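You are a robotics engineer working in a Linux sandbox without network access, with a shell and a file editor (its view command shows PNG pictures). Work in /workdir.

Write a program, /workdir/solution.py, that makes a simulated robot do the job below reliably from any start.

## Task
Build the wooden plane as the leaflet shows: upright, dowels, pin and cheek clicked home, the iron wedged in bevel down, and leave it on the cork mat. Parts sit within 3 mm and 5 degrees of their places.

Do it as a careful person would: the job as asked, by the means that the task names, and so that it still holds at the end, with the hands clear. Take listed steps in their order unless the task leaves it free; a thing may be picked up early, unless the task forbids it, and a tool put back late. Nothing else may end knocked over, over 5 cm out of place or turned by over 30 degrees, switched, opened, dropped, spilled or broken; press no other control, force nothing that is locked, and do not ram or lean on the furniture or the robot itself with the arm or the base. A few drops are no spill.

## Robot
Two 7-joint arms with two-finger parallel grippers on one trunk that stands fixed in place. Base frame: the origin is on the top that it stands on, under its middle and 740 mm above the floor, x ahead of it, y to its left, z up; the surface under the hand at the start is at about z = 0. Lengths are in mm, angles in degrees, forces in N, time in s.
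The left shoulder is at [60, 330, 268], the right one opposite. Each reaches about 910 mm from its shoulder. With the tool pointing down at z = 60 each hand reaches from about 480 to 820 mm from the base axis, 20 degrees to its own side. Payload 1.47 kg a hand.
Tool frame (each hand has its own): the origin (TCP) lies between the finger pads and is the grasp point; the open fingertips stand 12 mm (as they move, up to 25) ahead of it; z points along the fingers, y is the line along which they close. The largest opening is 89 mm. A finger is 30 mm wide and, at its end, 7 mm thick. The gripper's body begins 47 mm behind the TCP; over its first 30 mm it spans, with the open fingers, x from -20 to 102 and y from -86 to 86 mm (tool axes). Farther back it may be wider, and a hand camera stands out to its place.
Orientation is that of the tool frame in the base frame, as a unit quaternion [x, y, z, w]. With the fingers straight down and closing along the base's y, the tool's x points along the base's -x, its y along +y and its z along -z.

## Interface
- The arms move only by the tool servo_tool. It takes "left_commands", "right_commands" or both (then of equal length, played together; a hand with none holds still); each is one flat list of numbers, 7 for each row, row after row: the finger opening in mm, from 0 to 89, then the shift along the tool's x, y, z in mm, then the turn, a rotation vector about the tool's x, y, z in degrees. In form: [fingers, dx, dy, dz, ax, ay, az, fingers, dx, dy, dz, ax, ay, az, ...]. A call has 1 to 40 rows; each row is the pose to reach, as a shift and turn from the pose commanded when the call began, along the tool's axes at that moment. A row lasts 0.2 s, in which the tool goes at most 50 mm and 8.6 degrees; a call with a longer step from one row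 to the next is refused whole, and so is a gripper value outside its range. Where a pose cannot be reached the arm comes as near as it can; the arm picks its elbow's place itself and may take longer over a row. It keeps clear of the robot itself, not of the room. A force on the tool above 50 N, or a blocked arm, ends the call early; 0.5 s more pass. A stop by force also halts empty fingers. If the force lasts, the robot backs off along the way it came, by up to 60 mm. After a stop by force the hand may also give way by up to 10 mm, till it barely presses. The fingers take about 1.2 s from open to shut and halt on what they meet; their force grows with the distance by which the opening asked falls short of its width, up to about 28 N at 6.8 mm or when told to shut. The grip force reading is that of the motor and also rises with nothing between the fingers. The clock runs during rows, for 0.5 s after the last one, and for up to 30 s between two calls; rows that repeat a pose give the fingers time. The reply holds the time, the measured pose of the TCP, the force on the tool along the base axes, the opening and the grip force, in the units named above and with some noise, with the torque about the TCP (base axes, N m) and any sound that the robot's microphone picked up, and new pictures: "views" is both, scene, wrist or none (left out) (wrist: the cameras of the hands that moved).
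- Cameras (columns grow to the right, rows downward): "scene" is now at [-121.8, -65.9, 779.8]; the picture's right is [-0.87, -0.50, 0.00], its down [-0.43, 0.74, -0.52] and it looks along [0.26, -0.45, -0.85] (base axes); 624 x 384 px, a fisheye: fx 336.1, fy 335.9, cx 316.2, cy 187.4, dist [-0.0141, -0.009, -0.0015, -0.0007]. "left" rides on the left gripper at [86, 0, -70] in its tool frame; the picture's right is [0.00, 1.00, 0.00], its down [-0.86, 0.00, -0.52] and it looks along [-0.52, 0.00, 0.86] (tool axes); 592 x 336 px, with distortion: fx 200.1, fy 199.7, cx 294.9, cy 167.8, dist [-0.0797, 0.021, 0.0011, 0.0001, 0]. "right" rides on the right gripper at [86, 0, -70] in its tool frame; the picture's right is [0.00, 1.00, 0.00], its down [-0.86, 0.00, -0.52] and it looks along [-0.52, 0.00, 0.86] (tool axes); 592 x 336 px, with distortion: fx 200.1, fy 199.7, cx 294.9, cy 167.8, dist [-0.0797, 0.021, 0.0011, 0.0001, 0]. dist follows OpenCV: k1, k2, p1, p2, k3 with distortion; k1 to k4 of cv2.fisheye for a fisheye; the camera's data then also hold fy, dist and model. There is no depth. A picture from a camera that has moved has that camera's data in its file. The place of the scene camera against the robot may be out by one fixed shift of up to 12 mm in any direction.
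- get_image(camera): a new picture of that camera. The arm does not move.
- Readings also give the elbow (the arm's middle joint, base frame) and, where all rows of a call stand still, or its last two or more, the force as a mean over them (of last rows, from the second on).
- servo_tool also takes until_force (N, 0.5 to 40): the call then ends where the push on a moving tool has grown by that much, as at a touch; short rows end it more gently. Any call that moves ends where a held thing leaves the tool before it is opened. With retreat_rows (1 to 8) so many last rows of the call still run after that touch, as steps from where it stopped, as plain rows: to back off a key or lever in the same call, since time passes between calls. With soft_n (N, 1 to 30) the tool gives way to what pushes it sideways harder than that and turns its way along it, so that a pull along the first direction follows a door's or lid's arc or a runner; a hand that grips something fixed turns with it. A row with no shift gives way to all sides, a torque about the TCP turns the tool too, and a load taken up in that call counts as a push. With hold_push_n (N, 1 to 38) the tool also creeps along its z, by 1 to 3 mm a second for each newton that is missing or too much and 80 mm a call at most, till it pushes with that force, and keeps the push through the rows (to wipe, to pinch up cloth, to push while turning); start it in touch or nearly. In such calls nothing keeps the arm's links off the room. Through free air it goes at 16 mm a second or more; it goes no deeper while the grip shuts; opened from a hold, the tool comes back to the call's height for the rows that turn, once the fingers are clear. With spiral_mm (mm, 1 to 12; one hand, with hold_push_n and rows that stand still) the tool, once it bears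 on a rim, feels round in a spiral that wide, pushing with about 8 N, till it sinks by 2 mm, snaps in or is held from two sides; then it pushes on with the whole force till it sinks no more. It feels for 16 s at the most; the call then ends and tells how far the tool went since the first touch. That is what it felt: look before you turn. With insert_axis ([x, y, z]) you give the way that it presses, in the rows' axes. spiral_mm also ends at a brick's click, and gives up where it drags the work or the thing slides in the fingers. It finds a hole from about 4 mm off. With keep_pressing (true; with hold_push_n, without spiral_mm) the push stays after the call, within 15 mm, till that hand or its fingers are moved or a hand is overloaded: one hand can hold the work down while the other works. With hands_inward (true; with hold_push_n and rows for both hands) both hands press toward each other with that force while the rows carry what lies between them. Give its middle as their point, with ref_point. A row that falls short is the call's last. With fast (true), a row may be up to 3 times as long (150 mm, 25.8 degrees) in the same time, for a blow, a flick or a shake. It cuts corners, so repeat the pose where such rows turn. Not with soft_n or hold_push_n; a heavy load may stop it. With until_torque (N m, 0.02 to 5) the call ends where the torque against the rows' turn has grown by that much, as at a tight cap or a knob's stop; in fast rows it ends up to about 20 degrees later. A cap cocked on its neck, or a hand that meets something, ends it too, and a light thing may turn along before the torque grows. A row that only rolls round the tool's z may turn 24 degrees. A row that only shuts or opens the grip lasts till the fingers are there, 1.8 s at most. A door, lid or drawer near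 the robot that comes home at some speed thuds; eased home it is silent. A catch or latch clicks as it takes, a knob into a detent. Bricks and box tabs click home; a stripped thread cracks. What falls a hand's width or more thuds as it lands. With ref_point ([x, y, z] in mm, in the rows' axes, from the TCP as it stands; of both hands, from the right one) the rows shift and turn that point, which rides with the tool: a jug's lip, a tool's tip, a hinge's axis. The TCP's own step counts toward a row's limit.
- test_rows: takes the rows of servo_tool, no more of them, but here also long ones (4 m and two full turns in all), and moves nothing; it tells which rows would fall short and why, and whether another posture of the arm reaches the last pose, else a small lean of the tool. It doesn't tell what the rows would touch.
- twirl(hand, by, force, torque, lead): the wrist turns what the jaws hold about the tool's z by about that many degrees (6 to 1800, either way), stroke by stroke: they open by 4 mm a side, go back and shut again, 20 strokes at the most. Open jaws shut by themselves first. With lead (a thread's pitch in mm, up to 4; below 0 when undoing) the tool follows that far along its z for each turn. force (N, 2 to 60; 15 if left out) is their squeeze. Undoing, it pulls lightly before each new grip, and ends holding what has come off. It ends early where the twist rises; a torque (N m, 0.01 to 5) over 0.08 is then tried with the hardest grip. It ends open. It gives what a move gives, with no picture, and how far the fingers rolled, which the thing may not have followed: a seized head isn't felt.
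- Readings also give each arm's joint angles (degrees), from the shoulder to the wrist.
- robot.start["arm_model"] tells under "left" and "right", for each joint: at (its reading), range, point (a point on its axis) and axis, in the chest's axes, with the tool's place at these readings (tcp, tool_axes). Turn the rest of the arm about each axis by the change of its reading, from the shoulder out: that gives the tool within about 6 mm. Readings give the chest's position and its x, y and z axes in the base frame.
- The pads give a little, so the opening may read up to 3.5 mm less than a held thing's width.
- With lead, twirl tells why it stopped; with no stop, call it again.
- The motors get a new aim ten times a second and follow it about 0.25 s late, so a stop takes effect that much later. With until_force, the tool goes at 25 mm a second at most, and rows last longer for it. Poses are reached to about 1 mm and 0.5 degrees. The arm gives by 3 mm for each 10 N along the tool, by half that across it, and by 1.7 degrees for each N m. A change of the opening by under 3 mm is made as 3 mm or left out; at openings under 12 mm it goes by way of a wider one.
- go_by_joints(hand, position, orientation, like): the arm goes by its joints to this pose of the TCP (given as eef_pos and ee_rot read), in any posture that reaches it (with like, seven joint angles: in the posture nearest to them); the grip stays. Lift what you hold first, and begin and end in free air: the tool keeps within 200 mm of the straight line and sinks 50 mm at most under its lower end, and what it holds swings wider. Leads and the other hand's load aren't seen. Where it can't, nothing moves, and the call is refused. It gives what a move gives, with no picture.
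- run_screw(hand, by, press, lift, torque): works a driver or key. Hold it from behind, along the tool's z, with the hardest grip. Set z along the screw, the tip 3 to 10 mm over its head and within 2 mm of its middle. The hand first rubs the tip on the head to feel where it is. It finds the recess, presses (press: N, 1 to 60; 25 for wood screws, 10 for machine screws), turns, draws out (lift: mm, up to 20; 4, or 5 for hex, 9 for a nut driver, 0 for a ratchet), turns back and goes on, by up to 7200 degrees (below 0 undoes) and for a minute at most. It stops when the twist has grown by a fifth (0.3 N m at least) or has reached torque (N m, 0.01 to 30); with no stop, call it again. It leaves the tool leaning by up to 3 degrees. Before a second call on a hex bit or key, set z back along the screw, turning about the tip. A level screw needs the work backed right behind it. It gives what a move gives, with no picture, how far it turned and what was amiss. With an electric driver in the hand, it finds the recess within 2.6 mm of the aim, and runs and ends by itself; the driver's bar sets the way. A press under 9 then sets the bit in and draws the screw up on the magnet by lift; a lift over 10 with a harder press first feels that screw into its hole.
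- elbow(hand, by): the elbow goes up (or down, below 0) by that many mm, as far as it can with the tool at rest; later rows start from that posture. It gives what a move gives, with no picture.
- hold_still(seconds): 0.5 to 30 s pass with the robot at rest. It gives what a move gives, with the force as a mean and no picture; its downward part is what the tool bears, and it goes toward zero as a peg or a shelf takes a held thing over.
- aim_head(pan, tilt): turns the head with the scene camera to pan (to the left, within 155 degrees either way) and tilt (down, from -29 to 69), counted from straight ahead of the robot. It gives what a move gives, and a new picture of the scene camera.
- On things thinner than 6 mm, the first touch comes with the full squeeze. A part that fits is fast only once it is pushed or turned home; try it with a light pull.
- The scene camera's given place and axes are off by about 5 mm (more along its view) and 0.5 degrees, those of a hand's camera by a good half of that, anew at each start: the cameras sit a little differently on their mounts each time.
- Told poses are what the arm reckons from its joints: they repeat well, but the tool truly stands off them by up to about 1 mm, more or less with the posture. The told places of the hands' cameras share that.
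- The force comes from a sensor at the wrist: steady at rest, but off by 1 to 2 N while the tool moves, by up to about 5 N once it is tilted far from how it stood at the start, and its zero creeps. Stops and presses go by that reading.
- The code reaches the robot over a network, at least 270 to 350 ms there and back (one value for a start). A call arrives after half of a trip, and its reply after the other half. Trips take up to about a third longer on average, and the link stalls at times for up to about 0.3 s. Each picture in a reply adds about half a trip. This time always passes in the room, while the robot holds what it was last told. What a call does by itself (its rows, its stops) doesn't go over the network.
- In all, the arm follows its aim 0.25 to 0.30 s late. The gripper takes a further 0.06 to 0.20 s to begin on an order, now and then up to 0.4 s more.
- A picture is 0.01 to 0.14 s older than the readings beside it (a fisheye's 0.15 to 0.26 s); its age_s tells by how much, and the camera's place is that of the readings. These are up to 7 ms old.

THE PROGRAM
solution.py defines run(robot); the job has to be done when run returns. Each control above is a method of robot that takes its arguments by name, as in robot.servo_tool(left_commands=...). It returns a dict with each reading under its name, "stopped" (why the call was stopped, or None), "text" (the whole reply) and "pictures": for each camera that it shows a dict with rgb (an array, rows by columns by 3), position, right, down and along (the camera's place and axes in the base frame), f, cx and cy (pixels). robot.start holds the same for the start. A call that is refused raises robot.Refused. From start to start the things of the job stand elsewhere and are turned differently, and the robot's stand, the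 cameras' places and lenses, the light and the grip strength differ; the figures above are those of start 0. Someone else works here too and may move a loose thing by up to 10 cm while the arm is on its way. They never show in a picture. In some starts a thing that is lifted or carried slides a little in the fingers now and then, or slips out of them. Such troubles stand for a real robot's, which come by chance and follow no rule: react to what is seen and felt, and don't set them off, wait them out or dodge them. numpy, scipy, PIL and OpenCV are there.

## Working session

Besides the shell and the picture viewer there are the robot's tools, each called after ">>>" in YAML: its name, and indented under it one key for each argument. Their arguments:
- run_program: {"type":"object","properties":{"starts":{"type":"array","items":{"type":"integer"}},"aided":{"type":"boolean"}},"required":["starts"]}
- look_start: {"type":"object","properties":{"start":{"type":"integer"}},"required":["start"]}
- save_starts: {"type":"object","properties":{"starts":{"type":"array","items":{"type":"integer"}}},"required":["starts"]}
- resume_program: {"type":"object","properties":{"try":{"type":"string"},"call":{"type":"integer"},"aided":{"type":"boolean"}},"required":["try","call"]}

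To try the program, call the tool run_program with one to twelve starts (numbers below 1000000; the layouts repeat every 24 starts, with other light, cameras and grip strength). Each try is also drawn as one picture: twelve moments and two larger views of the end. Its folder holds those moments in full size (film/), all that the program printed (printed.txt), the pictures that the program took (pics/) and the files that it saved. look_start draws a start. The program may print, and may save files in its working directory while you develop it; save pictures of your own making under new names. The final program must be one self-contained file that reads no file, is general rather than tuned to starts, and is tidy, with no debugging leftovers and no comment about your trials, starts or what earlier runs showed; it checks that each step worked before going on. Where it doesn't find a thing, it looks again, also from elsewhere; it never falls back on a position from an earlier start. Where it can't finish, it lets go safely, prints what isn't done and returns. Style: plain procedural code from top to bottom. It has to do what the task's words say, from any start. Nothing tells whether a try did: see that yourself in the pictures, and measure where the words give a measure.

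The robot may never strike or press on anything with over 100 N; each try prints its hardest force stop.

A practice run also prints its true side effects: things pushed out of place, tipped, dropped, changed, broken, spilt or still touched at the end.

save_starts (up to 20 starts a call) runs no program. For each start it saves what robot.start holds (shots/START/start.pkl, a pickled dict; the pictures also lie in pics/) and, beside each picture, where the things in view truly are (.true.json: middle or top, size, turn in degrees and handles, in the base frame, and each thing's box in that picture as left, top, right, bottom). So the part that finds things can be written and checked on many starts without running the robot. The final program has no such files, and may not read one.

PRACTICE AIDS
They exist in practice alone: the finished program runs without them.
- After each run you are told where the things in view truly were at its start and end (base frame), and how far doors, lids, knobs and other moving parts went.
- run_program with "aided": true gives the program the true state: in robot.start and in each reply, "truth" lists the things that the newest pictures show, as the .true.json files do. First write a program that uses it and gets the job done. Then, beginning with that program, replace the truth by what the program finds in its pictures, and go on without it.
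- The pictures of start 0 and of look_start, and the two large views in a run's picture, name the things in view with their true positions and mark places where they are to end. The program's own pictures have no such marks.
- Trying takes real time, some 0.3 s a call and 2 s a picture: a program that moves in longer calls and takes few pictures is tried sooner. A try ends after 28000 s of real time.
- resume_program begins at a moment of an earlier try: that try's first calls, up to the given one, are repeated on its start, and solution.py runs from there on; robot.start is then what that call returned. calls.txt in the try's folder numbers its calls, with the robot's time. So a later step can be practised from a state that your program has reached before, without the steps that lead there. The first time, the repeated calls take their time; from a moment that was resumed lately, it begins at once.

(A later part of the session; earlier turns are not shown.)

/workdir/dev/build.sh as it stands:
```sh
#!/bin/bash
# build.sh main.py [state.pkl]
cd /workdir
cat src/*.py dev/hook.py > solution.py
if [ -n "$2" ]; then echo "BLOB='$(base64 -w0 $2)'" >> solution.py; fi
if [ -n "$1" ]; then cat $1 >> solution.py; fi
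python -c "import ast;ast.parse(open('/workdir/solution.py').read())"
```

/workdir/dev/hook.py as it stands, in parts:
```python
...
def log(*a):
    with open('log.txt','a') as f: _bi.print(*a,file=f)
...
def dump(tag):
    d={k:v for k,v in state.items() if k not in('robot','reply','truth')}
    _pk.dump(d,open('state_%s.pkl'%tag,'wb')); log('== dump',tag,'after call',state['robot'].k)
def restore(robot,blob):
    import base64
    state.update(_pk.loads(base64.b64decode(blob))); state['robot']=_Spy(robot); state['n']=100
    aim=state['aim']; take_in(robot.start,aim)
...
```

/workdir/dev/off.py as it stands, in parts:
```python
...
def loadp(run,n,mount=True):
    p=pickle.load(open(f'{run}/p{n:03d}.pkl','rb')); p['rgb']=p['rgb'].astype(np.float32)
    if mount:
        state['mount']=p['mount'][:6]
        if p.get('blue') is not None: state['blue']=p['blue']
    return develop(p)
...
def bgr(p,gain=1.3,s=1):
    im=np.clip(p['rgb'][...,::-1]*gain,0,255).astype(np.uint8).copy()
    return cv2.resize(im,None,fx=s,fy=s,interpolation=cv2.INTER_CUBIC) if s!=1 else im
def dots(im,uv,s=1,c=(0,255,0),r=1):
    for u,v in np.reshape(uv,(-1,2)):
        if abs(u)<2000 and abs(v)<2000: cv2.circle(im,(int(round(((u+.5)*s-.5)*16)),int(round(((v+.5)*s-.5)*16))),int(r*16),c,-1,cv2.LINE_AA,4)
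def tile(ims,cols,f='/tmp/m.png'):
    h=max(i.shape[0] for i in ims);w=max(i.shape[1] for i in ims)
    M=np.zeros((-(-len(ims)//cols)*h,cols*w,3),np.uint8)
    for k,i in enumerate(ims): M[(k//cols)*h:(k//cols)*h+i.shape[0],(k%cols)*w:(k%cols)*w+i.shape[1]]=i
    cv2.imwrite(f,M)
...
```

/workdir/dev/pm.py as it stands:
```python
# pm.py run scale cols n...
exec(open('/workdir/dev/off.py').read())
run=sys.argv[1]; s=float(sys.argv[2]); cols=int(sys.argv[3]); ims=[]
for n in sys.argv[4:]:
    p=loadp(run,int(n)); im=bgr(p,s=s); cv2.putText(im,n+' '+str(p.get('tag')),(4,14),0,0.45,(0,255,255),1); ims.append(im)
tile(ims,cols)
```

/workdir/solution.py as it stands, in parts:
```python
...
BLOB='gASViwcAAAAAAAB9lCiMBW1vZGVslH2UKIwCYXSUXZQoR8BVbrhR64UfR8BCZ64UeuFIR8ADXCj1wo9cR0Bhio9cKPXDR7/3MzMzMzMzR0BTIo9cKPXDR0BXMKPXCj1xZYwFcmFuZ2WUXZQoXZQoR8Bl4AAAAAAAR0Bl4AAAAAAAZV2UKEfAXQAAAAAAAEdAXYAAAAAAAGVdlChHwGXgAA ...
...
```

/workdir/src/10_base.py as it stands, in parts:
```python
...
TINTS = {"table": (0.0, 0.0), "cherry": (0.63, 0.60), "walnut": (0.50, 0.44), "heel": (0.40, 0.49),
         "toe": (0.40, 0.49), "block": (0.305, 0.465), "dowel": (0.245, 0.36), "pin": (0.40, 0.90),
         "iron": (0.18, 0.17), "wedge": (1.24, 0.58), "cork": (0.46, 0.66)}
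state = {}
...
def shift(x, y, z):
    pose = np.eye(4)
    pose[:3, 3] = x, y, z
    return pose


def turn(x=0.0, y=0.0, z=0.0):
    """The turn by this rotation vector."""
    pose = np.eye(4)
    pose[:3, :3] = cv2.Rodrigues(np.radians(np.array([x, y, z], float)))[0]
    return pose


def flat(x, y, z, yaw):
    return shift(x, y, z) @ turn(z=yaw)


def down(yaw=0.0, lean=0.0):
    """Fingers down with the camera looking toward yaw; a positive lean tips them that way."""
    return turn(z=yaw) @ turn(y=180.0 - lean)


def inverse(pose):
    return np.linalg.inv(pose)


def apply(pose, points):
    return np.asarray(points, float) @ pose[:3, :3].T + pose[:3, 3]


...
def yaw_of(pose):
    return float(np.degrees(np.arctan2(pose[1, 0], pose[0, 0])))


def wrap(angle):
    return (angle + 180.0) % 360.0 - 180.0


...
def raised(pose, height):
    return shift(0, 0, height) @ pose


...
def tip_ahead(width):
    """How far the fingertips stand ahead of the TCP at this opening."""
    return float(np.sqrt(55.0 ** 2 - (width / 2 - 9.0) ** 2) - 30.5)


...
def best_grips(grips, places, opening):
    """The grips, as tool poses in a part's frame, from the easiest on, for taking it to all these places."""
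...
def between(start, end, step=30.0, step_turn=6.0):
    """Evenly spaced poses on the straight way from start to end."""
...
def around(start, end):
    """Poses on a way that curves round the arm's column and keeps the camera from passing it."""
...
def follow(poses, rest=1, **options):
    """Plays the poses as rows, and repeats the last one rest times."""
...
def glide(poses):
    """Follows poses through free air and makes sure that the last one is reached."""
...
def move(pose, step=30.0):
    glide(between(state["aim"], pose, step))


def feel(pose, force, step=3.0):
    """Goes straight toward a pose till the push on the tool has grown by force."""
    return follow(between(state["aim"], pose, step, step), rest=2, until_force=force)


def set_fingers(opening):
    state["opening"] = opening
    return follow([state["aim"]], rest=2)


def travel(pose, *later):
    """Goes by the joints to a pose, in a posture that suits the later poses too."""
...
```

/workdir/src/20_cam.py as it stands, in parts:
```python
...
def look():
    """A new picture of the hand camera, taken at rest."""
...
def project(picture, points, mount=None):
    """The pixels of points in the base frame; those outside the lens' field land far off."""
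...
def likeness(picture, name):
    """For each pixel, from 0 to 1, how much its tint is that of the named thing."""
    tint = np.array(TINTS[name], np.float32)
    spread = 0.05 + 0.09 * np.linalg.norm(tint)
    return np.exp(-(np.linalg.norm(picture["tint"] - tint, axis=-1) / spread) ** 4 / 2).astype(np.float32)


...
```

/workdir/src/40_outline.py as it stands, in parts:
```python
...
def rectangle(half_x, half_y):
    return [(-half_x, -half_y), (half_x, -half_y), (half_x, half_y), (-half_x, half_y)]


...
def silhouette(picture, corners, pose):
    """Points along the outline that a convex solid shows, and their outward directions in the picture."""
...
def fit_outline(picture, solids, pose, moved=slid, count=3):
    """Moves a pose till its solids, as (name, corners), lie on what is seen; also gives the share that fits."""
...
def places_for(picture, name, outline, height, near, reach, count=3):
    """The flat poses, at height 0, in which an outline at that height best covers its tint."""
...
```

```bash
cd /workdir; cat runs/019_start2/log.txt; python dev/pm.py runs/019_start2 1.3 2 103 105 106 107 108 102
```

```text
   look 101 run<<module>
[ 203.13 -328.99] -90.18144729340244 0.665680473372781
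[[  0.82  -0.     0.57 -20.  ]
 [ -0.    -1.    -0.     0.  ]
 [  0.57   0.    -0.82  42.  ]
 [  0.     0.     0.     1.  ]]
2 travel  t442 [203.3, -308.9, 105.8] F [-0.2, -0.3, 0.1] w 0.0 q 43 -40 3 174 -22 74 147  
3 move<travel  t445 [203.3, -309.0, 105.8] F [-0.4, -0.2, 0.0] w 75.6 q 43 -40 3 174 -22 74 147  
   look 102 run<<module>
[ 203.83 -329.04] -90.21219974855177 0.4157303370786517
5 move  t447 [203.7, -309.4, 76.3] F [-0.5, -0.3, -0.1] w 75.6 q 41 -33 3 175 -24 65 150  
6 feel {'until_force': 8} t450 [203.7, -309.0, 45.9] F [-0.4, -0.3, 0.1] w 75.6 q 39 -23 4 176 -28 56 154  
7 set_fingers  t457 [203.7, -308.8, 46.0] F [-0.6, 0.0, 0.7] w 58.0 q 39 -23 4 176 -28 56 154  
   look 103 run<<module>
9 move  t459 [203.9, -308.8, 50.8] F [-0.2, -0.3, -3.6] w 58.0 q 39 -25 4 176 -27 57 154  
10 move  t461 [258.5, -310.1, 51.2] F [-0.5, -0.3, -3.4] w 58.0 q 31 -15 1 168 -36 53 152  
   look 104 run<<module>
12 feel {'until_force': 4} t464 [258.4, -310.2, 46.3] F [-0.6, -0.4, -0.2] w 58.0 q 31 -13 1 168 -37 52 153 stopped in row 8 : the force on the tool changed by as much as was ask 
[('cherry plane cheek', [283.0, -330.0, 30.0], -90.0, 90, [4.0, 56.0]), ('thick plane iron', [255.0, -586.0, 18.0], -90.0, 0, [16.0, 20.0]), ('plane wedge', [185.0, -586.0, 21.0], -90.0, 5, [8.0, 35.0]), ('walnut plane cheek', [234.0, -329.0, 30.0], -90.0, 90, [4.0, 56.0])]
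13 set_fingers  t466 [258.4, -310.2, 46.3] F [-0.6, -0.2, -0.1] w 76.4 q 31 -13 1 168 -37 52 153  
14 move  t468 [257.9, -309.9, 105.4] F [-0.5, -0.2, -0.2] w 76.4 q 33 -28 2 167 -29 66 143  
   look 105 run<<module>
[ 258.4  -330.01] -90.29576316560563 0.4318181818181818
[('cherry plane cheek', [283.0, -330.0, 30.0], -90.0, 90, [4.0, 56.0]), ('thick plane iron', [255.0, -586.0, 18.0], -90.0, 0, [16.0, 20.0]), ('plane wedge', [185.0, -586.0, 21.0], -90.0, 5, [8.0, 35.0]), ('walnut plane cheek', [234.0, -329.0, 30.0], -90.0, 90, [4.0, 56.0])]
16 travel  t471 [254.4, -586.2, 146.1] F [-0.4, -0.1, 0.0] w 76.4 q -47 -30 0 163 -16 37 54  
17 move<travel  t472 [254.6, -585.8, 146.0] F [-0.4, -0.3, 0.0] w 76.4 q -47 -30 0 163 -16 37 54  
   look 106 run<<module>
19 move  t475 [255.1, -542.9, 96.0] F [-0.4, -0.4, -0.1] w 76.4 q -47 -29 5 171 -18 29 62  
   look 107 run<<module>
21 move  t477 [185.0, -586.3, 96.2] F [-0.3, -0.2, 0.4] w 76.4 q -56 -32 -6 174 -24 26 47  
   look 108 run<<module>
== dump e after call 22
```

View /tmp/m.png

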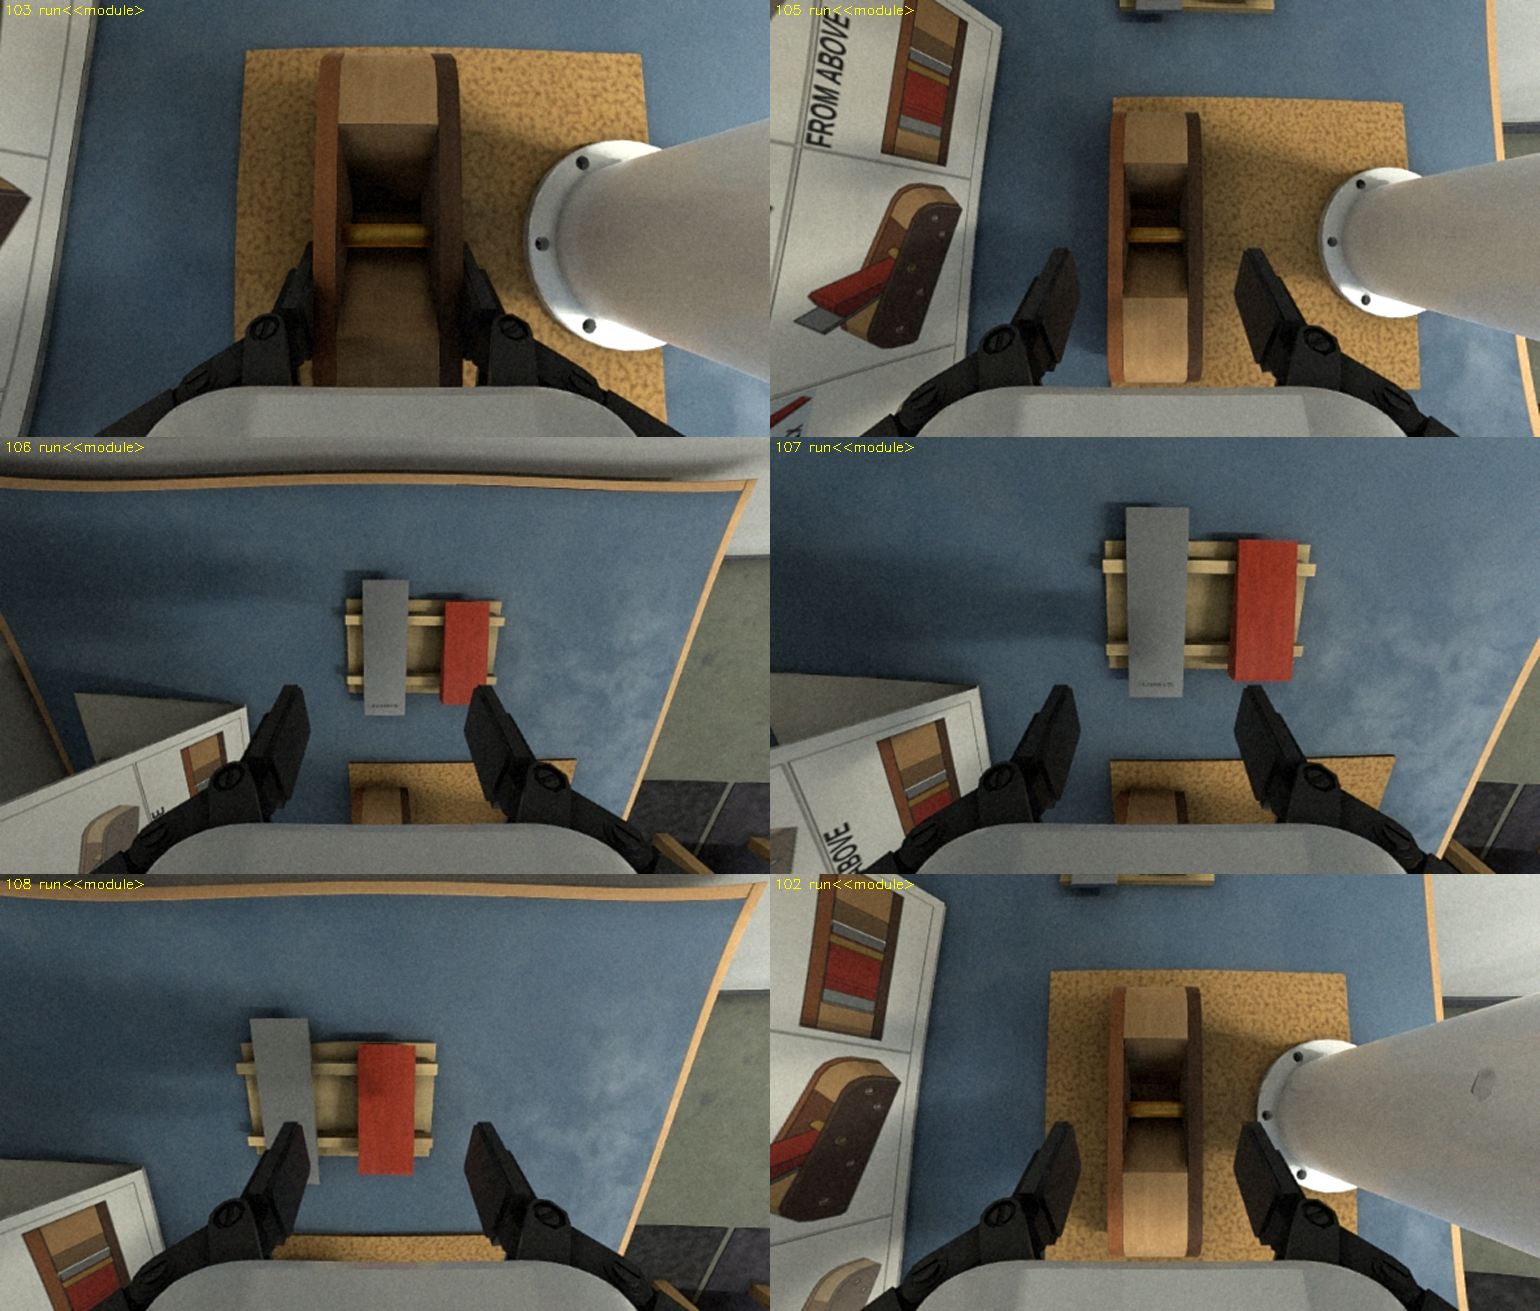

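```bash
cd /workdir; cat > /tmp/a.py <<'E'
exec(open('/workdir/dev/off.py').read())
iron=np.array([(x,y,z) for y in(-19,19) for x,z in((-62,0),(-62,4),(62,4),(55,0))],float)
wedge=np.array([(x,y,z) for y in(-19,19) for x,z in((-45,0),(-45,19),(45,4),(45,0))],float)
ims=[]
for n in (106,107,108):
    p=loadp('runs/019_start2',n)
    im=bgr(p,s=2)
    for name,c,o,h in (('iron',iron,rectangle(62,19),20),('wedge',wedge,rectangle(45,19),27)):
        for g in places_for(p,name,o,h,(220,-570),130)[:2]:
            if abs(wrap(yaw_of(g)+90))>90: g=g@turn(z=180)
            P,sh=fit_outline(p,[(name,c)],raised(g,16))
            print(n,name,g[:2,3],yaw_of(g),P[:2,3],'%.2f %.2f'%(yaw_of(P),sh))
            dots(im,project(p,apply(P,silhouette(p,c,P)[0])),2)
    ims.append(im[:450,300:950])
    ims.append(cv2.resize((np.dstack([likeness(p,k) for k in('iron','block','wedge')])*255).astype(np.uint8),None,fx=2,fy=2)[:450,300:950])
tile(ims,2)
E
python /tmp/a.py
```

```text
106 iron [ 255. -586.] -92.0 [ 254.16 -586.51] -90.26 0.97
106 iron [ 255. -586.] -92.00000000000001 [ 254.16 -586.51] -90.26 0.97
107 iron [ 255. -586.] -92.0 [ 254.37 -586.57] -90.26 0.98
107 iron [ 255. -586.] -92.00000000000001 [ 254.37 -586.57] -90.26 0.98
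108 iron [ 255. -583.] -92.0 [ 255.11 -586.14] -90.61 0.97
108 iron [ 255. -583.] -92.00000000000001 [ 255.11 -586.14] -90.61 0.97
108 wedge [ 186. -586.] -88.0 [ 184.65 -585.29] -90.96 0.48
108 wedge [ 186. -586.] -88.00000000000001 [ 184.65 -585.29] -90.96 0.48
```

View /tmp/m.png

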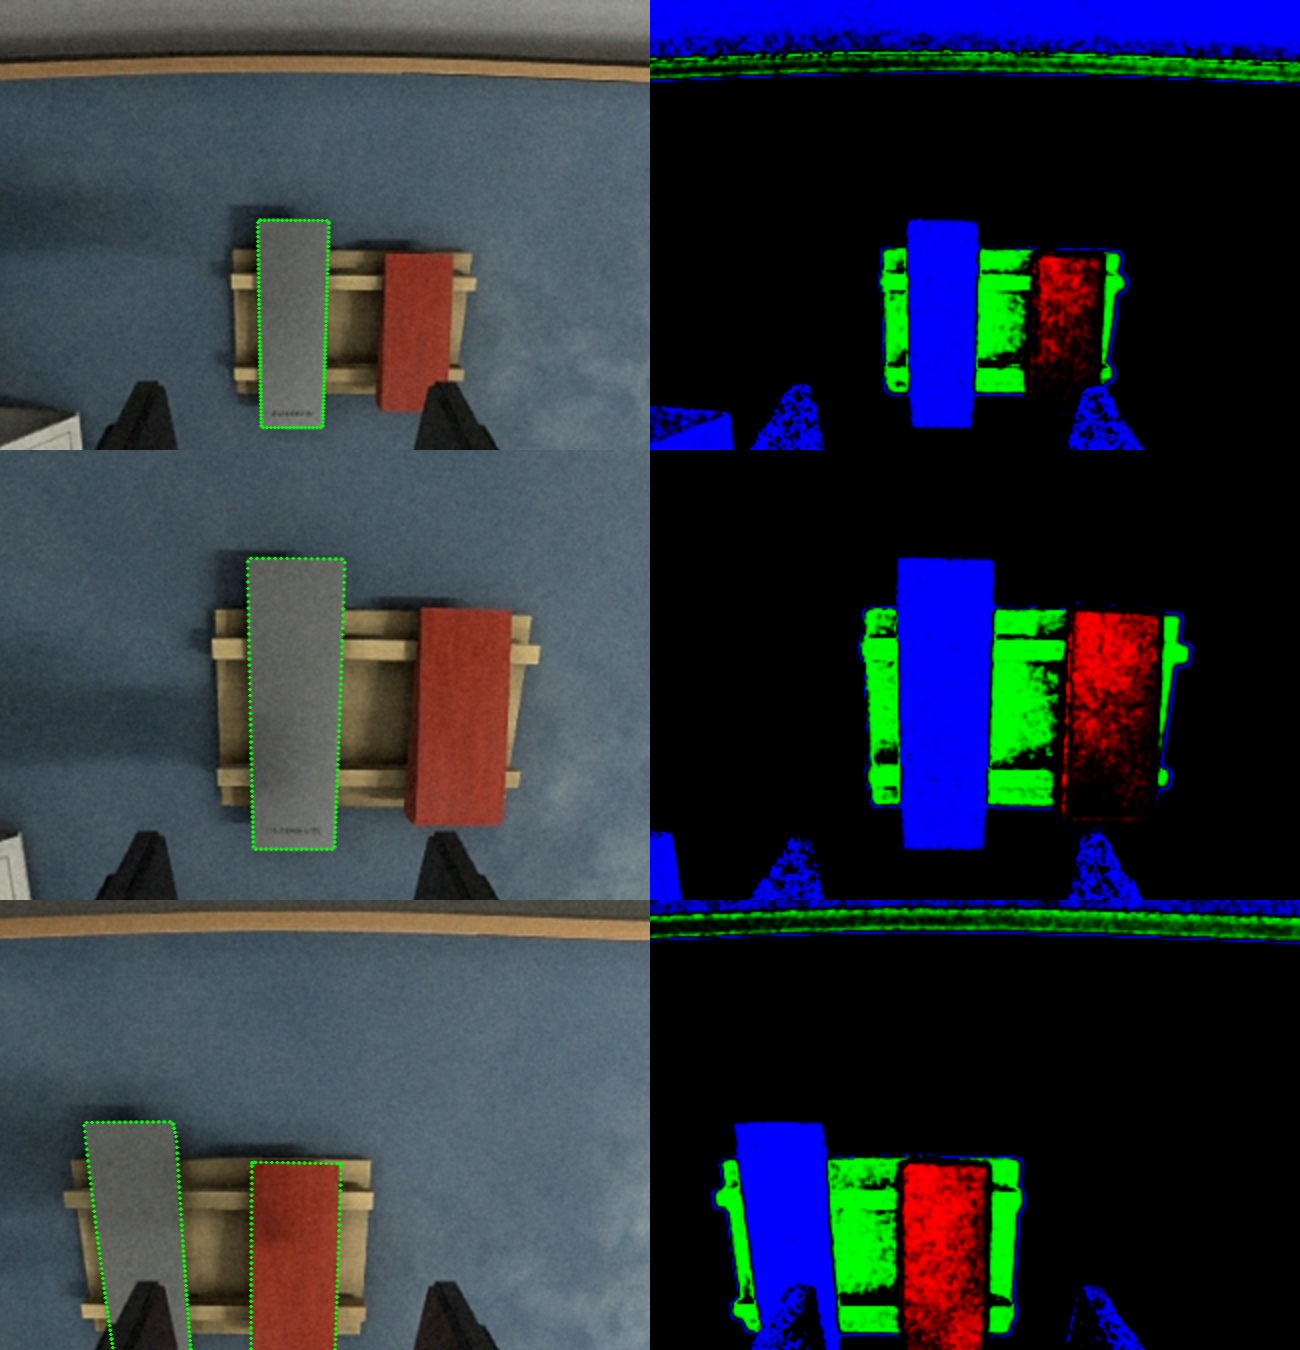

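```bash
cd /workdir; cat > /tmp/a.py <<'E'
exec(open('/workdir/dev/off.py').read())
for n in (106,107,108):
    p=loadp('runs/019_start2',n)
    t=p['tint'][(p['tint'][...,0]>0.95)&(p['clear']>0)]
    print(len(t),np.percentile(t,[10,50,90],axis=0).T)
E
python /tmp/a.py
python - <<'E'
s=open('/workdir/src/20_cam.py').read()
s=s.replace('''    tint = np.array(TINTS[name], np.float32)
''','''    if name == "wedge":
        return np.clip((picture["tint"][..., 0] - 0.85) / 0.15, 0, 1).astype(np.float32)
    tint = np.array(TINTS[name], np.float32)
''')
open('/workdir/src/20_cam.py','w').write(s)
E
cat > /tmp/main.py <<'E'

iron=np.array([(x,y,z) for y in(-19,19) for x,z in((-62,0),(-62,4),(62,4),(55,0))],float)
wedge=np.array([(x,y,z) for y in(-19,19) for x,z in((-45,0),(-45,19),(45,4),(45,0))],float)
def parts():
    log([(t['name'],t['centre'],t['yaw'],t['tilt'],t['foot_top_z']) for t in state['truth'] if t['name'] in('thick plane iron','plane wedge','walnut plane cheek','cherry plane cheek')])
def run(robot):
    restore(robot,BLOB)
    state['leaflet']=None
    S=state['at']['body']
    I=flat(255,-586,16,-90)
    g=shift(-45,0,0.3)@down(180,-15)@shift(0,0,-tip_ahead(38))
    state['opening']=52
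    move(raised(I@g,60)); p=look()
    I,sh=fit_outline(p,[('iron',iron)],I); log(I[:2,3],yaw_of(I),sh)
    move(raised(I@g,15)); feel(I@g,6,2); p=look()
    set_fingers(26); p=look()
    move(raised(I@g,10),4); move(raised(I@g,90),15); p=look(); parts()
    bed=S@shift(20,0,0)@turn(y=45)
    def at(s,h): return bed@shift(-62-s,0,h)@g
    glide(around(state['aim'],raised(at(70,2),15))); look(); move(at(70,2),5); look(); parts()
    dump('f')
    feel(at(30,2),5,2); look(); parts()
    feel(at(-8,1),5,2); look(); parts()
    log('s',(inverse(bed)@state['tool']@inverse(g))[:3,3]+[62,0,0])
    set_fingers(52); look(); parts()
    move(state['aim']@shift(0,0,-50)); look(); parts()
    dump('g')
E
dev/build.sh /tmp/main.py runs/019_start2/state_e.pkl; tail -1 runs/019_start2/calls.txt
```

```text
2182 [[1.   1.07 1.14]
 [0.37 0.42 0.48]]
4648 [[1.01 1.08 1.17]
 [0.38 0.43 0.5 ]]
4072 [[1.06 1.13 1.2 ]
 [0.42 0.46 0.52]]
253 477.3 s get_image
```

>>> resume_program:
  try: "019_start2"
  call: 253
  aided: true

```text
start 2: the program ran to its end; ended at 515 s after 22 calls; force stops 0; side effects: none; picture: runs/020_start2/film.png
truly, at the start (base frame, mm): cork mat top [165.0, -330.0, 4.0], turned -90.0 degrees; cherry plane cheek middle [210.0, -329.0, 9.0], turned -94.0 degrees; heel block middle [191.0, -115.0, 20.0], turned -82.0 degrees; toe block middle [53.0, -147.0, 20.0], turned -92.0 degrees; thick plane iron middle [255.0, -586.0, 18.0], turned -90.0 degrees; plane wedge middle [185.0, -586.0, 21.0], turned -90.0 degrees; plane dowel middle [288.0, -26.0, 36.0], turned -97.0 degrees; plane dowel middle [284.0, -59.0, 36.0], turned -97.0 degrees; plane dowel middle [275.0, -127.0, 36.0], turned -97.0 degrees; plane dowel middle [270.0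, -160.0, 36.0], turned -97.0 degrees; brass cross pin middle [279.0, -93.0, 36.0], turned -97.0 degrees; walnut plane cheek middle [73.0, -600.0, 5.0], turned -80.0 degrees; ribbed rest middle [220.0, -586.0, 8.0], turned -90.0 degrees; dowel block middle [279.0, -93.0, 12.0], turned -97.0 degrees; wooden plane leaflet middle [508.0, -321.0, 133.0], turned -94.0 degrees; raised panel middle [225.0, 108.0, 9.0], turned -90.0 degrees
truly, at the end (base frame, mm): cork mat top [165.0, -330.0, 4.0], turned -90.0 degrees; cherry plane cheek middle [283.0, -331.0, 30.0], turned -90.0 degrees; heel block middle [259.0, -293.0, 30.0], turned -90.0 degrees; toe block middle [259.0, -393.0, 30.0], turned -90.0 degrees; thick plane iron middle [259.0, -312.0, 45.0], turned -90.0 degrees; plane wedge middle [185.0, -586.0, 21.0], turned -90.0 degrees; brass cross pin middle [257.0, -337.0, 39.0], turned -90.0 degrees; walnut plane cheek middle [234.0, -330.0, 30.0], turned -90.0 degrees; wooden plane leaflet middle [508.0, -321.0, 133.0], turned -94.0 degrees; dowel block middle [280.0, -93.0, 12.0], turned -97.0 degrees; ribbed rest middle [220.0, -586.0, 8.0], turned -90.0 degrees; panelled door leaflet middle [479.0, 420.0, 133.0], turned -90.0 degrees; raised panel middle [225.0, 200.0, 9.0], turned -90.0 degrees; raised panel middle [225.0, 108.0, 9.0], turned -90.0 degrees
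```

```bash
cd /workdir; cat runs/020_start2/log.txt; python dev/pm.py runs/020_start2 0.9 3 102 103 104 105 106 107 108 109 110
```

```text
1 move  t479 [254.6, -534.5, 99.1] F [-0.5, -0.4, 0.0] w 52.4 q -45 -32 5 172 -16 30 63  
   look 101 run<<module>
[ 254.41 -586.61] -90.2351921427476 0.9924242424242424
3 move  t481 [254.9, -534.9, 53.6] F [-0.4, -0.1, 0.2] w 52.4 q -54 -19 11 173 -25 16 70  
4 feel {'until_force': 6} t484 [254.7, -535.2, 38.9] F [-0.5, -0.3, 0.0] w 52.4 q -61 -14 16 173 -32 12 76  
   look 102 run<<module>
6 set_fingers  t487 [254.8, -535.3, 39.0] F [-0.3, -0.2, 0.2] w 38.1 q -61 -14 16 173 -32 12 76  
   look 103 run<<module>
8 move  t489 [254.9, -535.3, 49.0] F [-0.4, -0.3, -1.5] w 38.1 q -56 -18 12 173 -27 15 72  
9 move  t491 [254.6, -535.1, 129.3] F [-0.4, -0.4, -1.5] w 38.1 q -43 -38 4 170 -14 38 60  
   look 104 run<<module>
[('cherry plane cheek', [283.0, -330.0, 30.0], -90.0, 90, [4.0, 56.0]), ('thick plane iron', [255.0, -586.0, 108.0], -90.0, 0, [106.0, 110.0]), ('plane wedge', [185.0, -586.0, 21.0], -90.0, 5, [8.0, 35.0]), ('walnut plane cheek', [234.0, -329.0, 30.0], -90.0, 90, [4.0, 56.0])]
11   t496 [258.0, -238.2, 166.2] F [0.0, -0.4, -1.5] w 38.1 q -8 -56 3 172 34 71 70  
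   look 105 run<<module>
13 move  t498 [257.8, -237.8, 151.0] F [-0.2, -0.4, -1.3] w 38.1 q -7 -54 3 174 35 68 68  
   look 106 run<<module>
[('cherry plane cheek', [283.0, -330.0, 30.0], -90.0, 90, [4.0, 56.0]), ('thick plane iron', [258.0, -259.0, 100.0], -90.0, 45, [55.0, 145.0]), ('plane wedge', [185.0, -586.0, 21.0], -90.0, 5, [8.0, 35.0]), ('walnut plane cheek', [234.0, -329.0, 30.0], -90.0, 90, [4.0, 56.0])]
== dump f after call 14
15 feel {'until_force': 5} t504 [258.0, -266.5, 122.8] F [-0.1, -0.3, -1.5] w 38.1 q -11 -48 0 175 32 63 60  
   look 107 run<<module>
[('cherry plane cheek', [283.0, -330.0, 30.0], -90.0, 90, [4.0, 56.0]), ('thick plane iron', [258.0, -288.0, 72.0], -90.0, 45, [26.0, 117.0]), ('plane wedge', [185.0, -586.0, 21.0], -90.0, 5, [8.0, 35.0]), ('walnut plane cheek', [234.0, -329.0, 30.0], -90.0, 90, [4.0, 56.0])]
17 feel {'until_force': 5} t510 [258.2, -291.4, 97.9] F [-0.4, -0.6, -0.5] w 38.1 q -14 -40 -4 176 31 57 53 stopped in row 21 : the force on the tool changed by as much as was as 
   look 108 run<<module>
[('cherry plane cheek', [283.0, -331.0, 30.0], -90.0, 90, [4.0, 56.0]), ('thick plane iron', [259.0, -313.0, 47.0], -90.0, 45, [1.0, 92.0]), ('plane wedge', [185.0, -586.0, 21.0], -90.0, 5, [8.0, 35.0]), ('walnut plane cheek', [234.0, -330.0, 30.0], -90.0, 90, [4.0, 56.0])]
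s [5.27 0.01 1.88]
19 set_fingers  t512 [259.3, -291.1, 97.7] F [-0.1, -0.3, -0.1] w 51.5 q -13 -40 -4 176 31 57 53  
   look 109 run<<module>
[('cherry plane cheek', [283.0, -331.0, 30.0], -90.0, 90, [4.0, 56.0]), ('thick plane iron', [259.0, -312.0, 45.0], -90.0, 43, [1.0, 89.0]), ('plane wedge', [185.0, -586.0, 21.0], -90.0, 5, [8.0, 35.0]), ('walnut plane cheek', [234.0, -330.0, 30.0], -90.0, 90, [4.0, 56.0])]
21 move  t515 [258.5, -316.1, 141.0] F [0.1, -0.2, -0.2] w 51.5 q -19 -45 -6 170 24 69 54  
   look 110 run<<module>
[('cherry plane cheek', [283.0, -331.0, 30.0], -90.0, 90, [4.0, 56.0]), ('thick plane iron', [259.0, -312.0, 45.0], -90.0, 43, [1.0, 89.0]), ('plane wedge', [185.0, -586.0, 21.0], -90.0, 5, [8.0, 35.0]), ('walnut plane cheek', [234.0, -330.0, 30.0], -90.0, 90, [4.0, 56.0])]
== dump g after call 22
```

View /tmp/m.png

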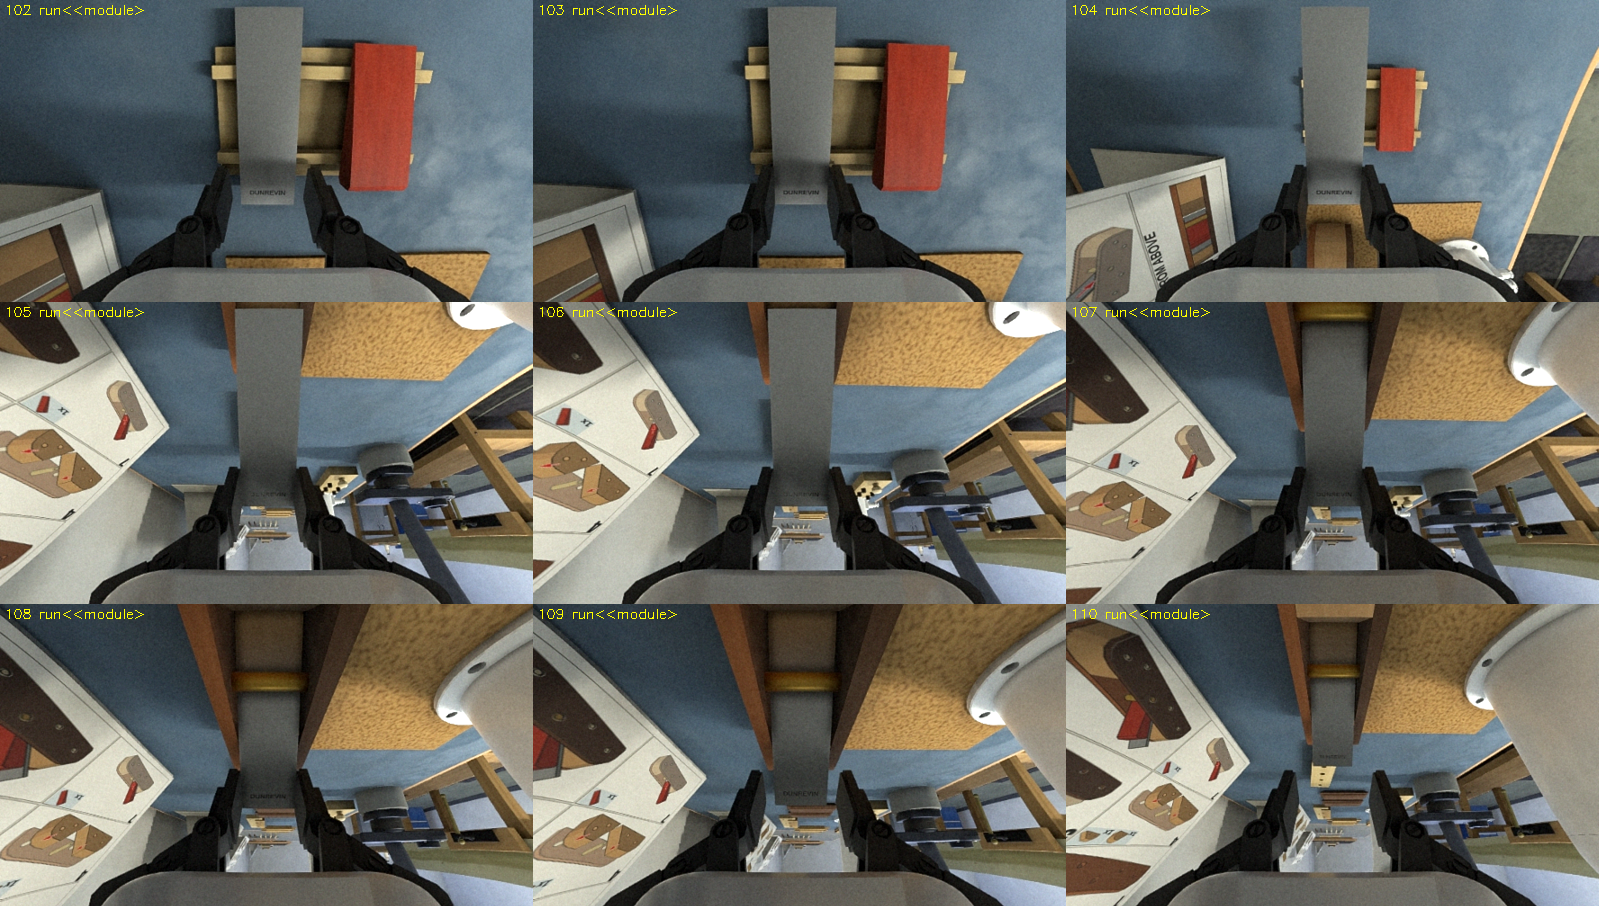

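```bash
cd /workdir; cat > /tmp/main.py <<'E'

iron=np.array([(x,y,z) for y in(-19,19) for x,z in((-62,0),(-62,4),(62,4),(55,0))],float)
wedge=np.array([(x,y,z) for y in(-19,19) for x,z in((-45,0),(-45,19),(45,4),(45,0))],float)
def parts():
    log([(t['name'],t['centre'],t['yaw'],t['tilt'],t['foot_top_z']) for t in state['truth'] if t['name'] in('thick plane iron','plane wedge','walnut plane cheek','cherry plane cheek')])
def run(robot):
    restore(robot,BLOB)
    state['leaflet']=None
    S=flat(258.5,-330.5,4,-90)
    bed=S@shift(20,0,0)@turn(y=45)@shift(0,0,4)
    W=flat(185,-586,16,-90)
    gs=[shift(-30,0,1+15*abs(np.sin(np.radians(l))))@down(180*b,l)@shift(0,0,-tip_ahead(38)) for b,l in((1,-15),(0,0),(0,-15),(0,10))]
    g=best_grips(gs,[W,bed@shift(-45-20,0,0)],52)[0]; log(g)
    state['opening']=52
    move(raised(state['aim'],30))
    travel(raised(W@g,90),W@g); p=look()
    W,sh=fit_outline(p,[('wedge',wedge)],W); log(W[:2,3],yaw_of(W),sh)
    move(raised(W@g,25)); feel(W@g,6,2); p=look()
    set_fingers(26); p=look()
    move(raised(W@g,10),4); move(raised(W@g,130),15); p=look(); parts()
    def at(s,h): return bed@shift(-45-s,0,h)@g
    travel(raised(at(70,3),25),at(20,0)); look(); move(at(70,3),5); look(); parts()
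    def s(): log('s',(inverse(bed)@state['tool']@inverse(g))[:3,3]+[45,0,0])
    feel(at(45,1),5,2); look(); parts(); s()
    dump('h')
    feel(at(15,0),5,1); look(); parts(); s()
    feel(at(10,-2),12,1); look(); parts(); s()
    set_fingers(52); look(); parts()
    move(state['aim']@shift(0,0,-50)); look(); parts()
    dump('i')
E
dev/build.sh /tmp/main.py runs/020_start2/state_g.pkl; tail -1 runs/020_start2/calls.txt
```

```text
275 514.9 s get_image
```

>>> resume_program:
  try: "020_start2"
  call: 275
  aided: true

```text
start 2: the program ran to its end; ended at 565 s after 27 calls; force stops 0; side effects: none; picture: runs/021_start2/film.png
truly, at the start (base frame, mm): cork mat top [165.0, -330.0, 4.0], turned -90.0 degrees; cherry plane cheek middle [210.0, -329.0, 9.0], turned -94.0 degrees; heel block middle [191.0, -115.0, 20.0], turned -82.0 degrees; toe block middle [53.0, -147.0, 20.0], turned -92.0 degrees; thick plane iron middle [255.0, -586.0, 18.0], turned -90.0 degrees; plane wedge middle [185.0, -586.0, 21.0], turned -90.0 degrees; plane dowel middle [288.0, -26.0, 36.0], turned -97.0 degrees; plane dowel middle [284.0, -59.0, 36.0], turned -97.0 degrees; plane dowel middle [275.0, -127.0, 36.0], turned -97.0 degrees; plane dowel middle [270.0, -160.0, 36.0], turned -97.0 degrees; brass cross pin middle [279.0, -93.0, 36.0], turned -97.0 degrees; walnut plane cheek middle [73.0, -600.0, 5.0], turned -80.0 degrees; ribbed rest middle [220.0, -586.0, 8.0], turned -90.0 degrees; dowel block middle [279.0, -93.0, 12.0], turned -97.0 degrees; wooden plane leaflet middle [508.0, -321.0, 133.0], turned -94.0 degrees; raised panel middle [225.0, 108.0, 9.0], turned -90.0 degrees
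truly, at the end (base frame, mm): cork mat top [165.0, -330.0, 4.0], turned -90.0 degrees; cherry plane cheek middle [283.0, -331.0, 30.0], turned -90.0 degrees; heel block middle [259.0, -293.0, 30.0], turned -90.0 degrees; toe block middle [259.0, -392.0, 30.0], turned -90.0 degrees; thick plane iron middle [259.0, -312.0, 46.0], turned -90.0 degrees; plane wedge middle [259.0, -317.0, 51.0], turned -90.0 degrees; brass cross pin middle [257.0, -338.0, 39.0], turned -90.0 degrees; walnut plane cheek middle [234.0, -331.0, 30.0], turned -90.0 degrees; wooden plane leaflet middle [508.0, -321.0, 133.0], turned -94.0 degrees; ribbed rest middle [220.0, -586.0, 8.0], turned -90.0 degrees; dowel block middle [280.0, -93.0, 12.0], turned -97.0 degrees; panelled door leaflet middle [479.0, 420.0, 133.0], turned -90.0 degrees; raised panel middle [225.0, 200.0, 9.0], turned -90.0 degrees; raised panel middle [225.0, 108.0, 9.0], turned -90.0 degrees
```

```bash
cd /workdir; cat runs/021_start2/log.txt; python dev/pm.py runs/021_start2 0.9 3 102 103 104 105 106 107 108 109 111
```

```text
[[ -1.     0.     0.   -30.  ]
 [  0.     1.     0.     0.  ]
 [ -0.     0.    -1.    24.58]
 [  0.     0.     0.     1.  ]]
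1 move  t516 [258.5, -316.2, 170.7] F [0.1, -0.3, -0.4] w 51.5 q -20 -48 -6 167 23 75 57  
2 travel  t522 [184.9, -556.4, 131.0] F [0.0, -0.2, 0.0] w 51.5 q -58 -36 -3 165 -2 50 -149  
3 move<travel  t523 [185.0, -556.3, 131.0] F [-0.1, -0.3, 0.0] w 51.5 q -58 -36 -3 165 -2 50 -149  
   look 101 run<<module>
[ 184.61 -586.76] -90.2709173671059 0.8360655737704918
5 move  t525 [184.3, -556.6, 66.0] F [0.0, -0.5, 0.1] w 51.5 q -57 -23 -4 170 -3 33 -148  
6 feel {'until_force': 6} t529 [184.6, -556.7, 40.9] F [-0.2, -0.3, 0.1] w 51.2 q -57 -16 -5 171 -3 25 -148  
   look 102 run<<module>
8 set_fingers  t532 [184.6, -556.8, 41.0] F [0.0, -0.4, 0.5] w 38.1 q -57 -16 -5 171 -3 25 -148  
   look 103 run<<module>
10 move  t534 [184.6, -556.6, 50.2] F [-0.1, -0.4, -0.3] w 38.1 q -57 -19 -5 171 -3 28 -148  
11 move  t537 [184.6, -556.6, 171.2] F [0.0, -0.4, -0.2] w 38.1 q -58 -40 -2 161 -2 59 -148  
   look 104 run<<module>
[('cherry plane cheek', [283.0, -331.0, 30.0], -90.0, 90, [4.0, 56.0]), ('plane wedge', [185.0, -586.0, 151.0], -90.0, 6, [138.0, 165.0]), ('walnut plane cheek', [234.0, -330.0, 30.0], -90.0, 90, [4.0, 56.0])]
13 travel  t539 [258.7, -269.6, 154.1] F [0.2, -0.6, -0.3] w 38.1 q -25 -40 -2 169 38 77 -134  
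14 move<travel  t540 [258.8, -270.1, 154.1] F [0.2, -0.5, -0.3] w 38.1 q -25 -40 -2 169 38 77 -134  
   look 105 run<<module>
16 move  t543 [258.9, -270.4, 128.6] F [0.0, -0.4, -0.3] w 38.1 q -24 -35 -2 171 40 72 -138  
   look 106 run<<module>
[('cherry plane cheek', [283.0, -331.0, 30.0], -90.0, 90, [4.0, 56.0]), ('thick plane iron', [259.0, -312.0, 45.0], -90.0, 43, [1.0, 89.0]), ('plane wedge', [259.0, -277.0, 94.0], -90.0, 50, [54.0, 135.0]), ('walnut plane cheek', [234.0, -330.0, 30.0], -90.0, 90, [4.0, 56.0])]
18 feel {'until_force': 5} t548 [258.7, -286.6, 109.9] F [0.1, -0.8, 0.0] w 38.1 q -25 -29 -4 170 39 68 -143  
   look 107 run<<module>
[('cherry plane cheek', [283.0, -331.0, 30.0], -90.0, 90, [4.0, 56.0]), ('thick plane iron', [259.0, -312.0, 45.0], -90.0, 43, [1.0, 89.0]), ('plane wedge', [259.0, -293.0, 76.0], -90.0, 50, [35.0, 116.0]), ('walnut plane cheek', [234.0, -330.0, 30.0], -90.0, 90, [4.0, 56.0])]
s [-45.01   0.2    1.19]
== dump h after call 19
20 feel {'until_force': 5} t555 [259.2, -305.8, 90.5] F [0.8, -2.8, 1.1] w 38.1 q -26 -21 -6 169 38 64 -148 stopped in row 31 : the force on the tool changed by as much as was as 
   look 108 run<<module>
[('cherry plane cheek', [283.0, -331.0, 30.0], -90.0, 90, [4.0, 56.0]), ('thick plane iron', [259.0, -312.0, 46.0], -90.0, 44, [1.0, 90.0]), ('plane wedge', [259.0, -313.0, 56.0], -90.0, 50, [16.0, 97.0]), ('walnut plane cheek', [234.0, -330.0, 30.0], -90.0, 90, [4.0, 56.0])]
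s [-17.54   0.72   1.26]
22 feel {'until_force': 12} t559 [259.2, -309.8, 85.3] F [-0.3, 0.2, 9.3] w 38.1 q -26 -19 -7 168 38 64 -150  
   look 109 run<<module>
[('cherry plane cheek', [284.0, -331.0, 30.0], -90.0, 90, [4.0, 56.0]), ('thick plane iron', [259.0, -312.0, 46.0], -90.0, 44, [1.0, 90.0]), ('plane wedge', [259.0, -317.0, 51.0], -90.0, 49, [11.0, 92.0]), ('walnut plane cheek', [234.0, -331.0, 30.0], -90.0, 90, [4.0, 56.0])]
s [-11.22   0.67   0.18]
24 set_fingers  t562 [259.2, -310.2, 85.2] F [0.1, -0.6, -0.1] w 52.1 q -26 -19 -7 168 38 64 -150  
   look 110 run<<module>
[('cherry plane cheek', [283.0, -331.0, 30.0], -90.0, 90, [4.0, 56.0]), ('thick plane iron', [259.0, -312.0, 46.0], -90.0, 44, [1.0, 90.0]), ('plane wedge', [259.0, -317.0, 51.0], -90.0, 49, [11.0, 92.0]), ('walnut plane cheek', [234.0, -331.0, 30.0], -90.0, 90, [4.0, 56.0])]
26 move  t564 [258.1, -344.6, 118.3] F [0.2, -0.4, 0.0] w 52.1 q -30 -22 -11 163 30 72 -148  
   look 111 run<<module>
[('cherry plane cheek', [283.0, -331.0, 30.0], -90.0, 90, [4.0, 56.0]), ('thick plane iron', [259.0, -312.0, 46.0], -90.0, 44, [1.0, 90.0]), ('plane wedge', [259.0, -317.0, 51.0], -90.0, 49, [11.0, 92.0]), ('walnut plane cheek', [234.0, -331.0, 30.0], -90.0, 90, [4.0, 56.0])]
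== dump i after call 27
```

View /tmp/m.png

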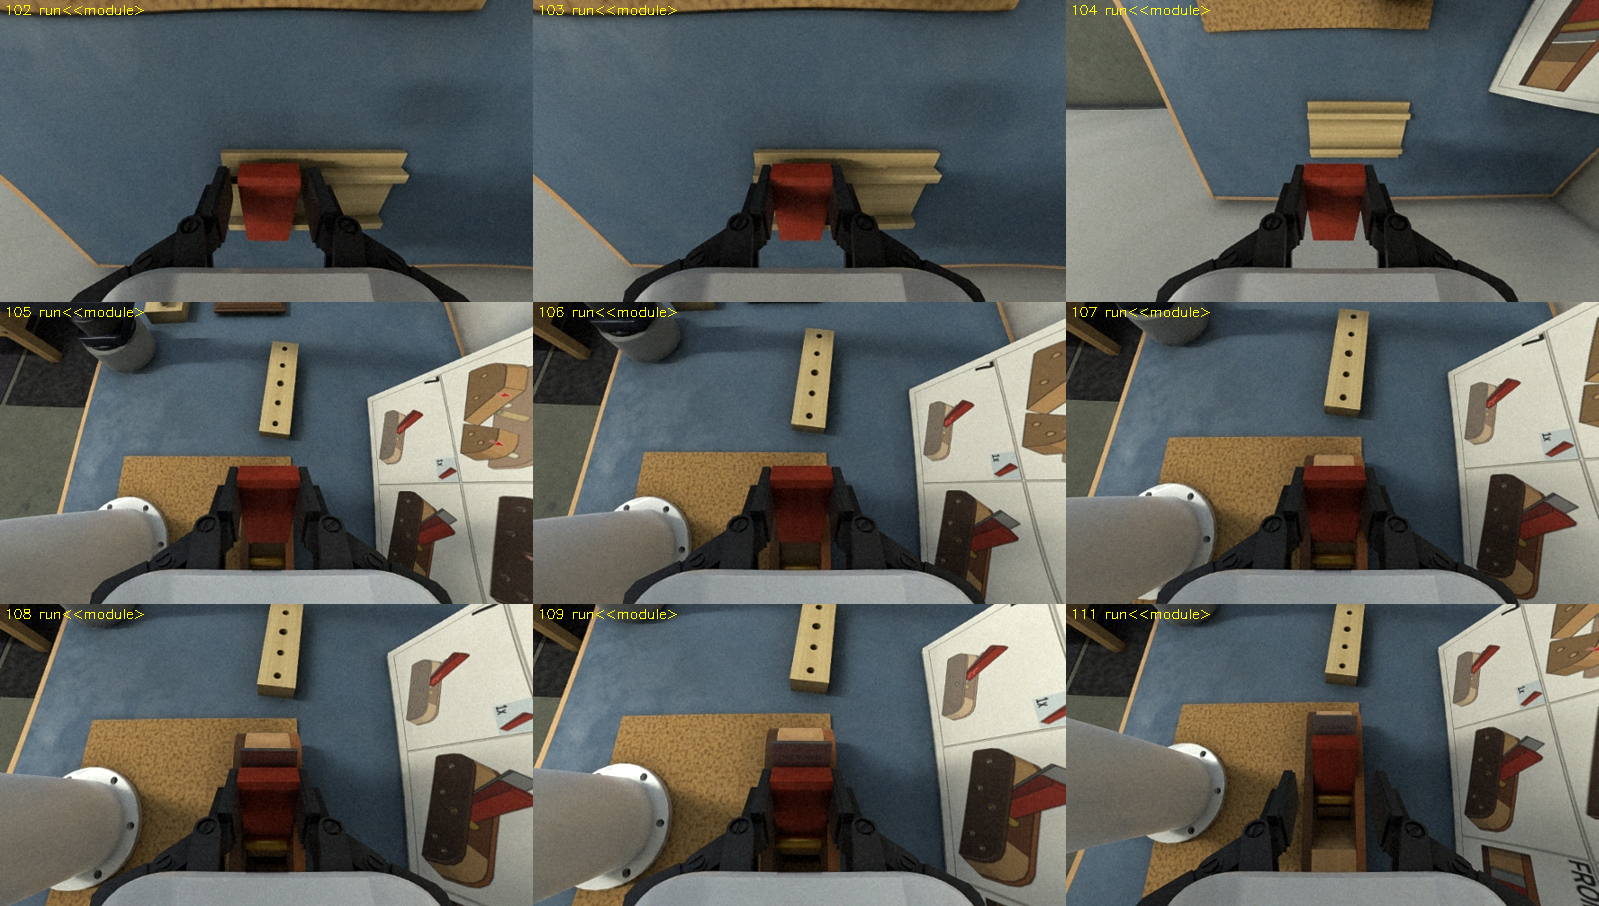

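```bash
cd /workdir; cat > /tmp/main.py <<'E'

def parts():
    log([(t['name'],t['centre'],t['yaw'],t['tilt'],t['foot_top_z']) for t in state['truth'] if t['name'] in('thick plane iron','plane wedge','walnut plane cheek')])
def run(robot):
    restore(robot,BLOB)
    S=flat(258.5,-330.5,4,-90)
    bed=S@shift(20,0,0)@turn(y=45)@shift(0,0,4)
    g=shift(-30,0,1)@down(0,0)@shift(0,0,-tip_ahead(38))
    def at(s,h): return bed@shift(-45-s,0.5,h)@g
    def s(): log('     s',(inverse(bed)@state['tool']@inverse(g))[:3,3]+[45,0,0],'F bed',bed[:3,:3].T@state['reply']['right_wrist_force'],state['reply']['right_wrist_torque'])
    follow(between(state['aim'],at(26,1),3),rest=2); s()
    for k in range(24,-6,-2):
        follow(between(state['aim'],at(k,1 if k>10 else 1-(10-k)*0.3),0.5),rest=2); s()
        if k%6==0: look(); parts()
    set_fingers(52); look(); parts()
    move(state['aim']@shift(0,0,-50)); look(); parts()
E
dev/build.sh /tmp/main.py runs/021_start2/state_h.pkl
```

```text
(no output)
```

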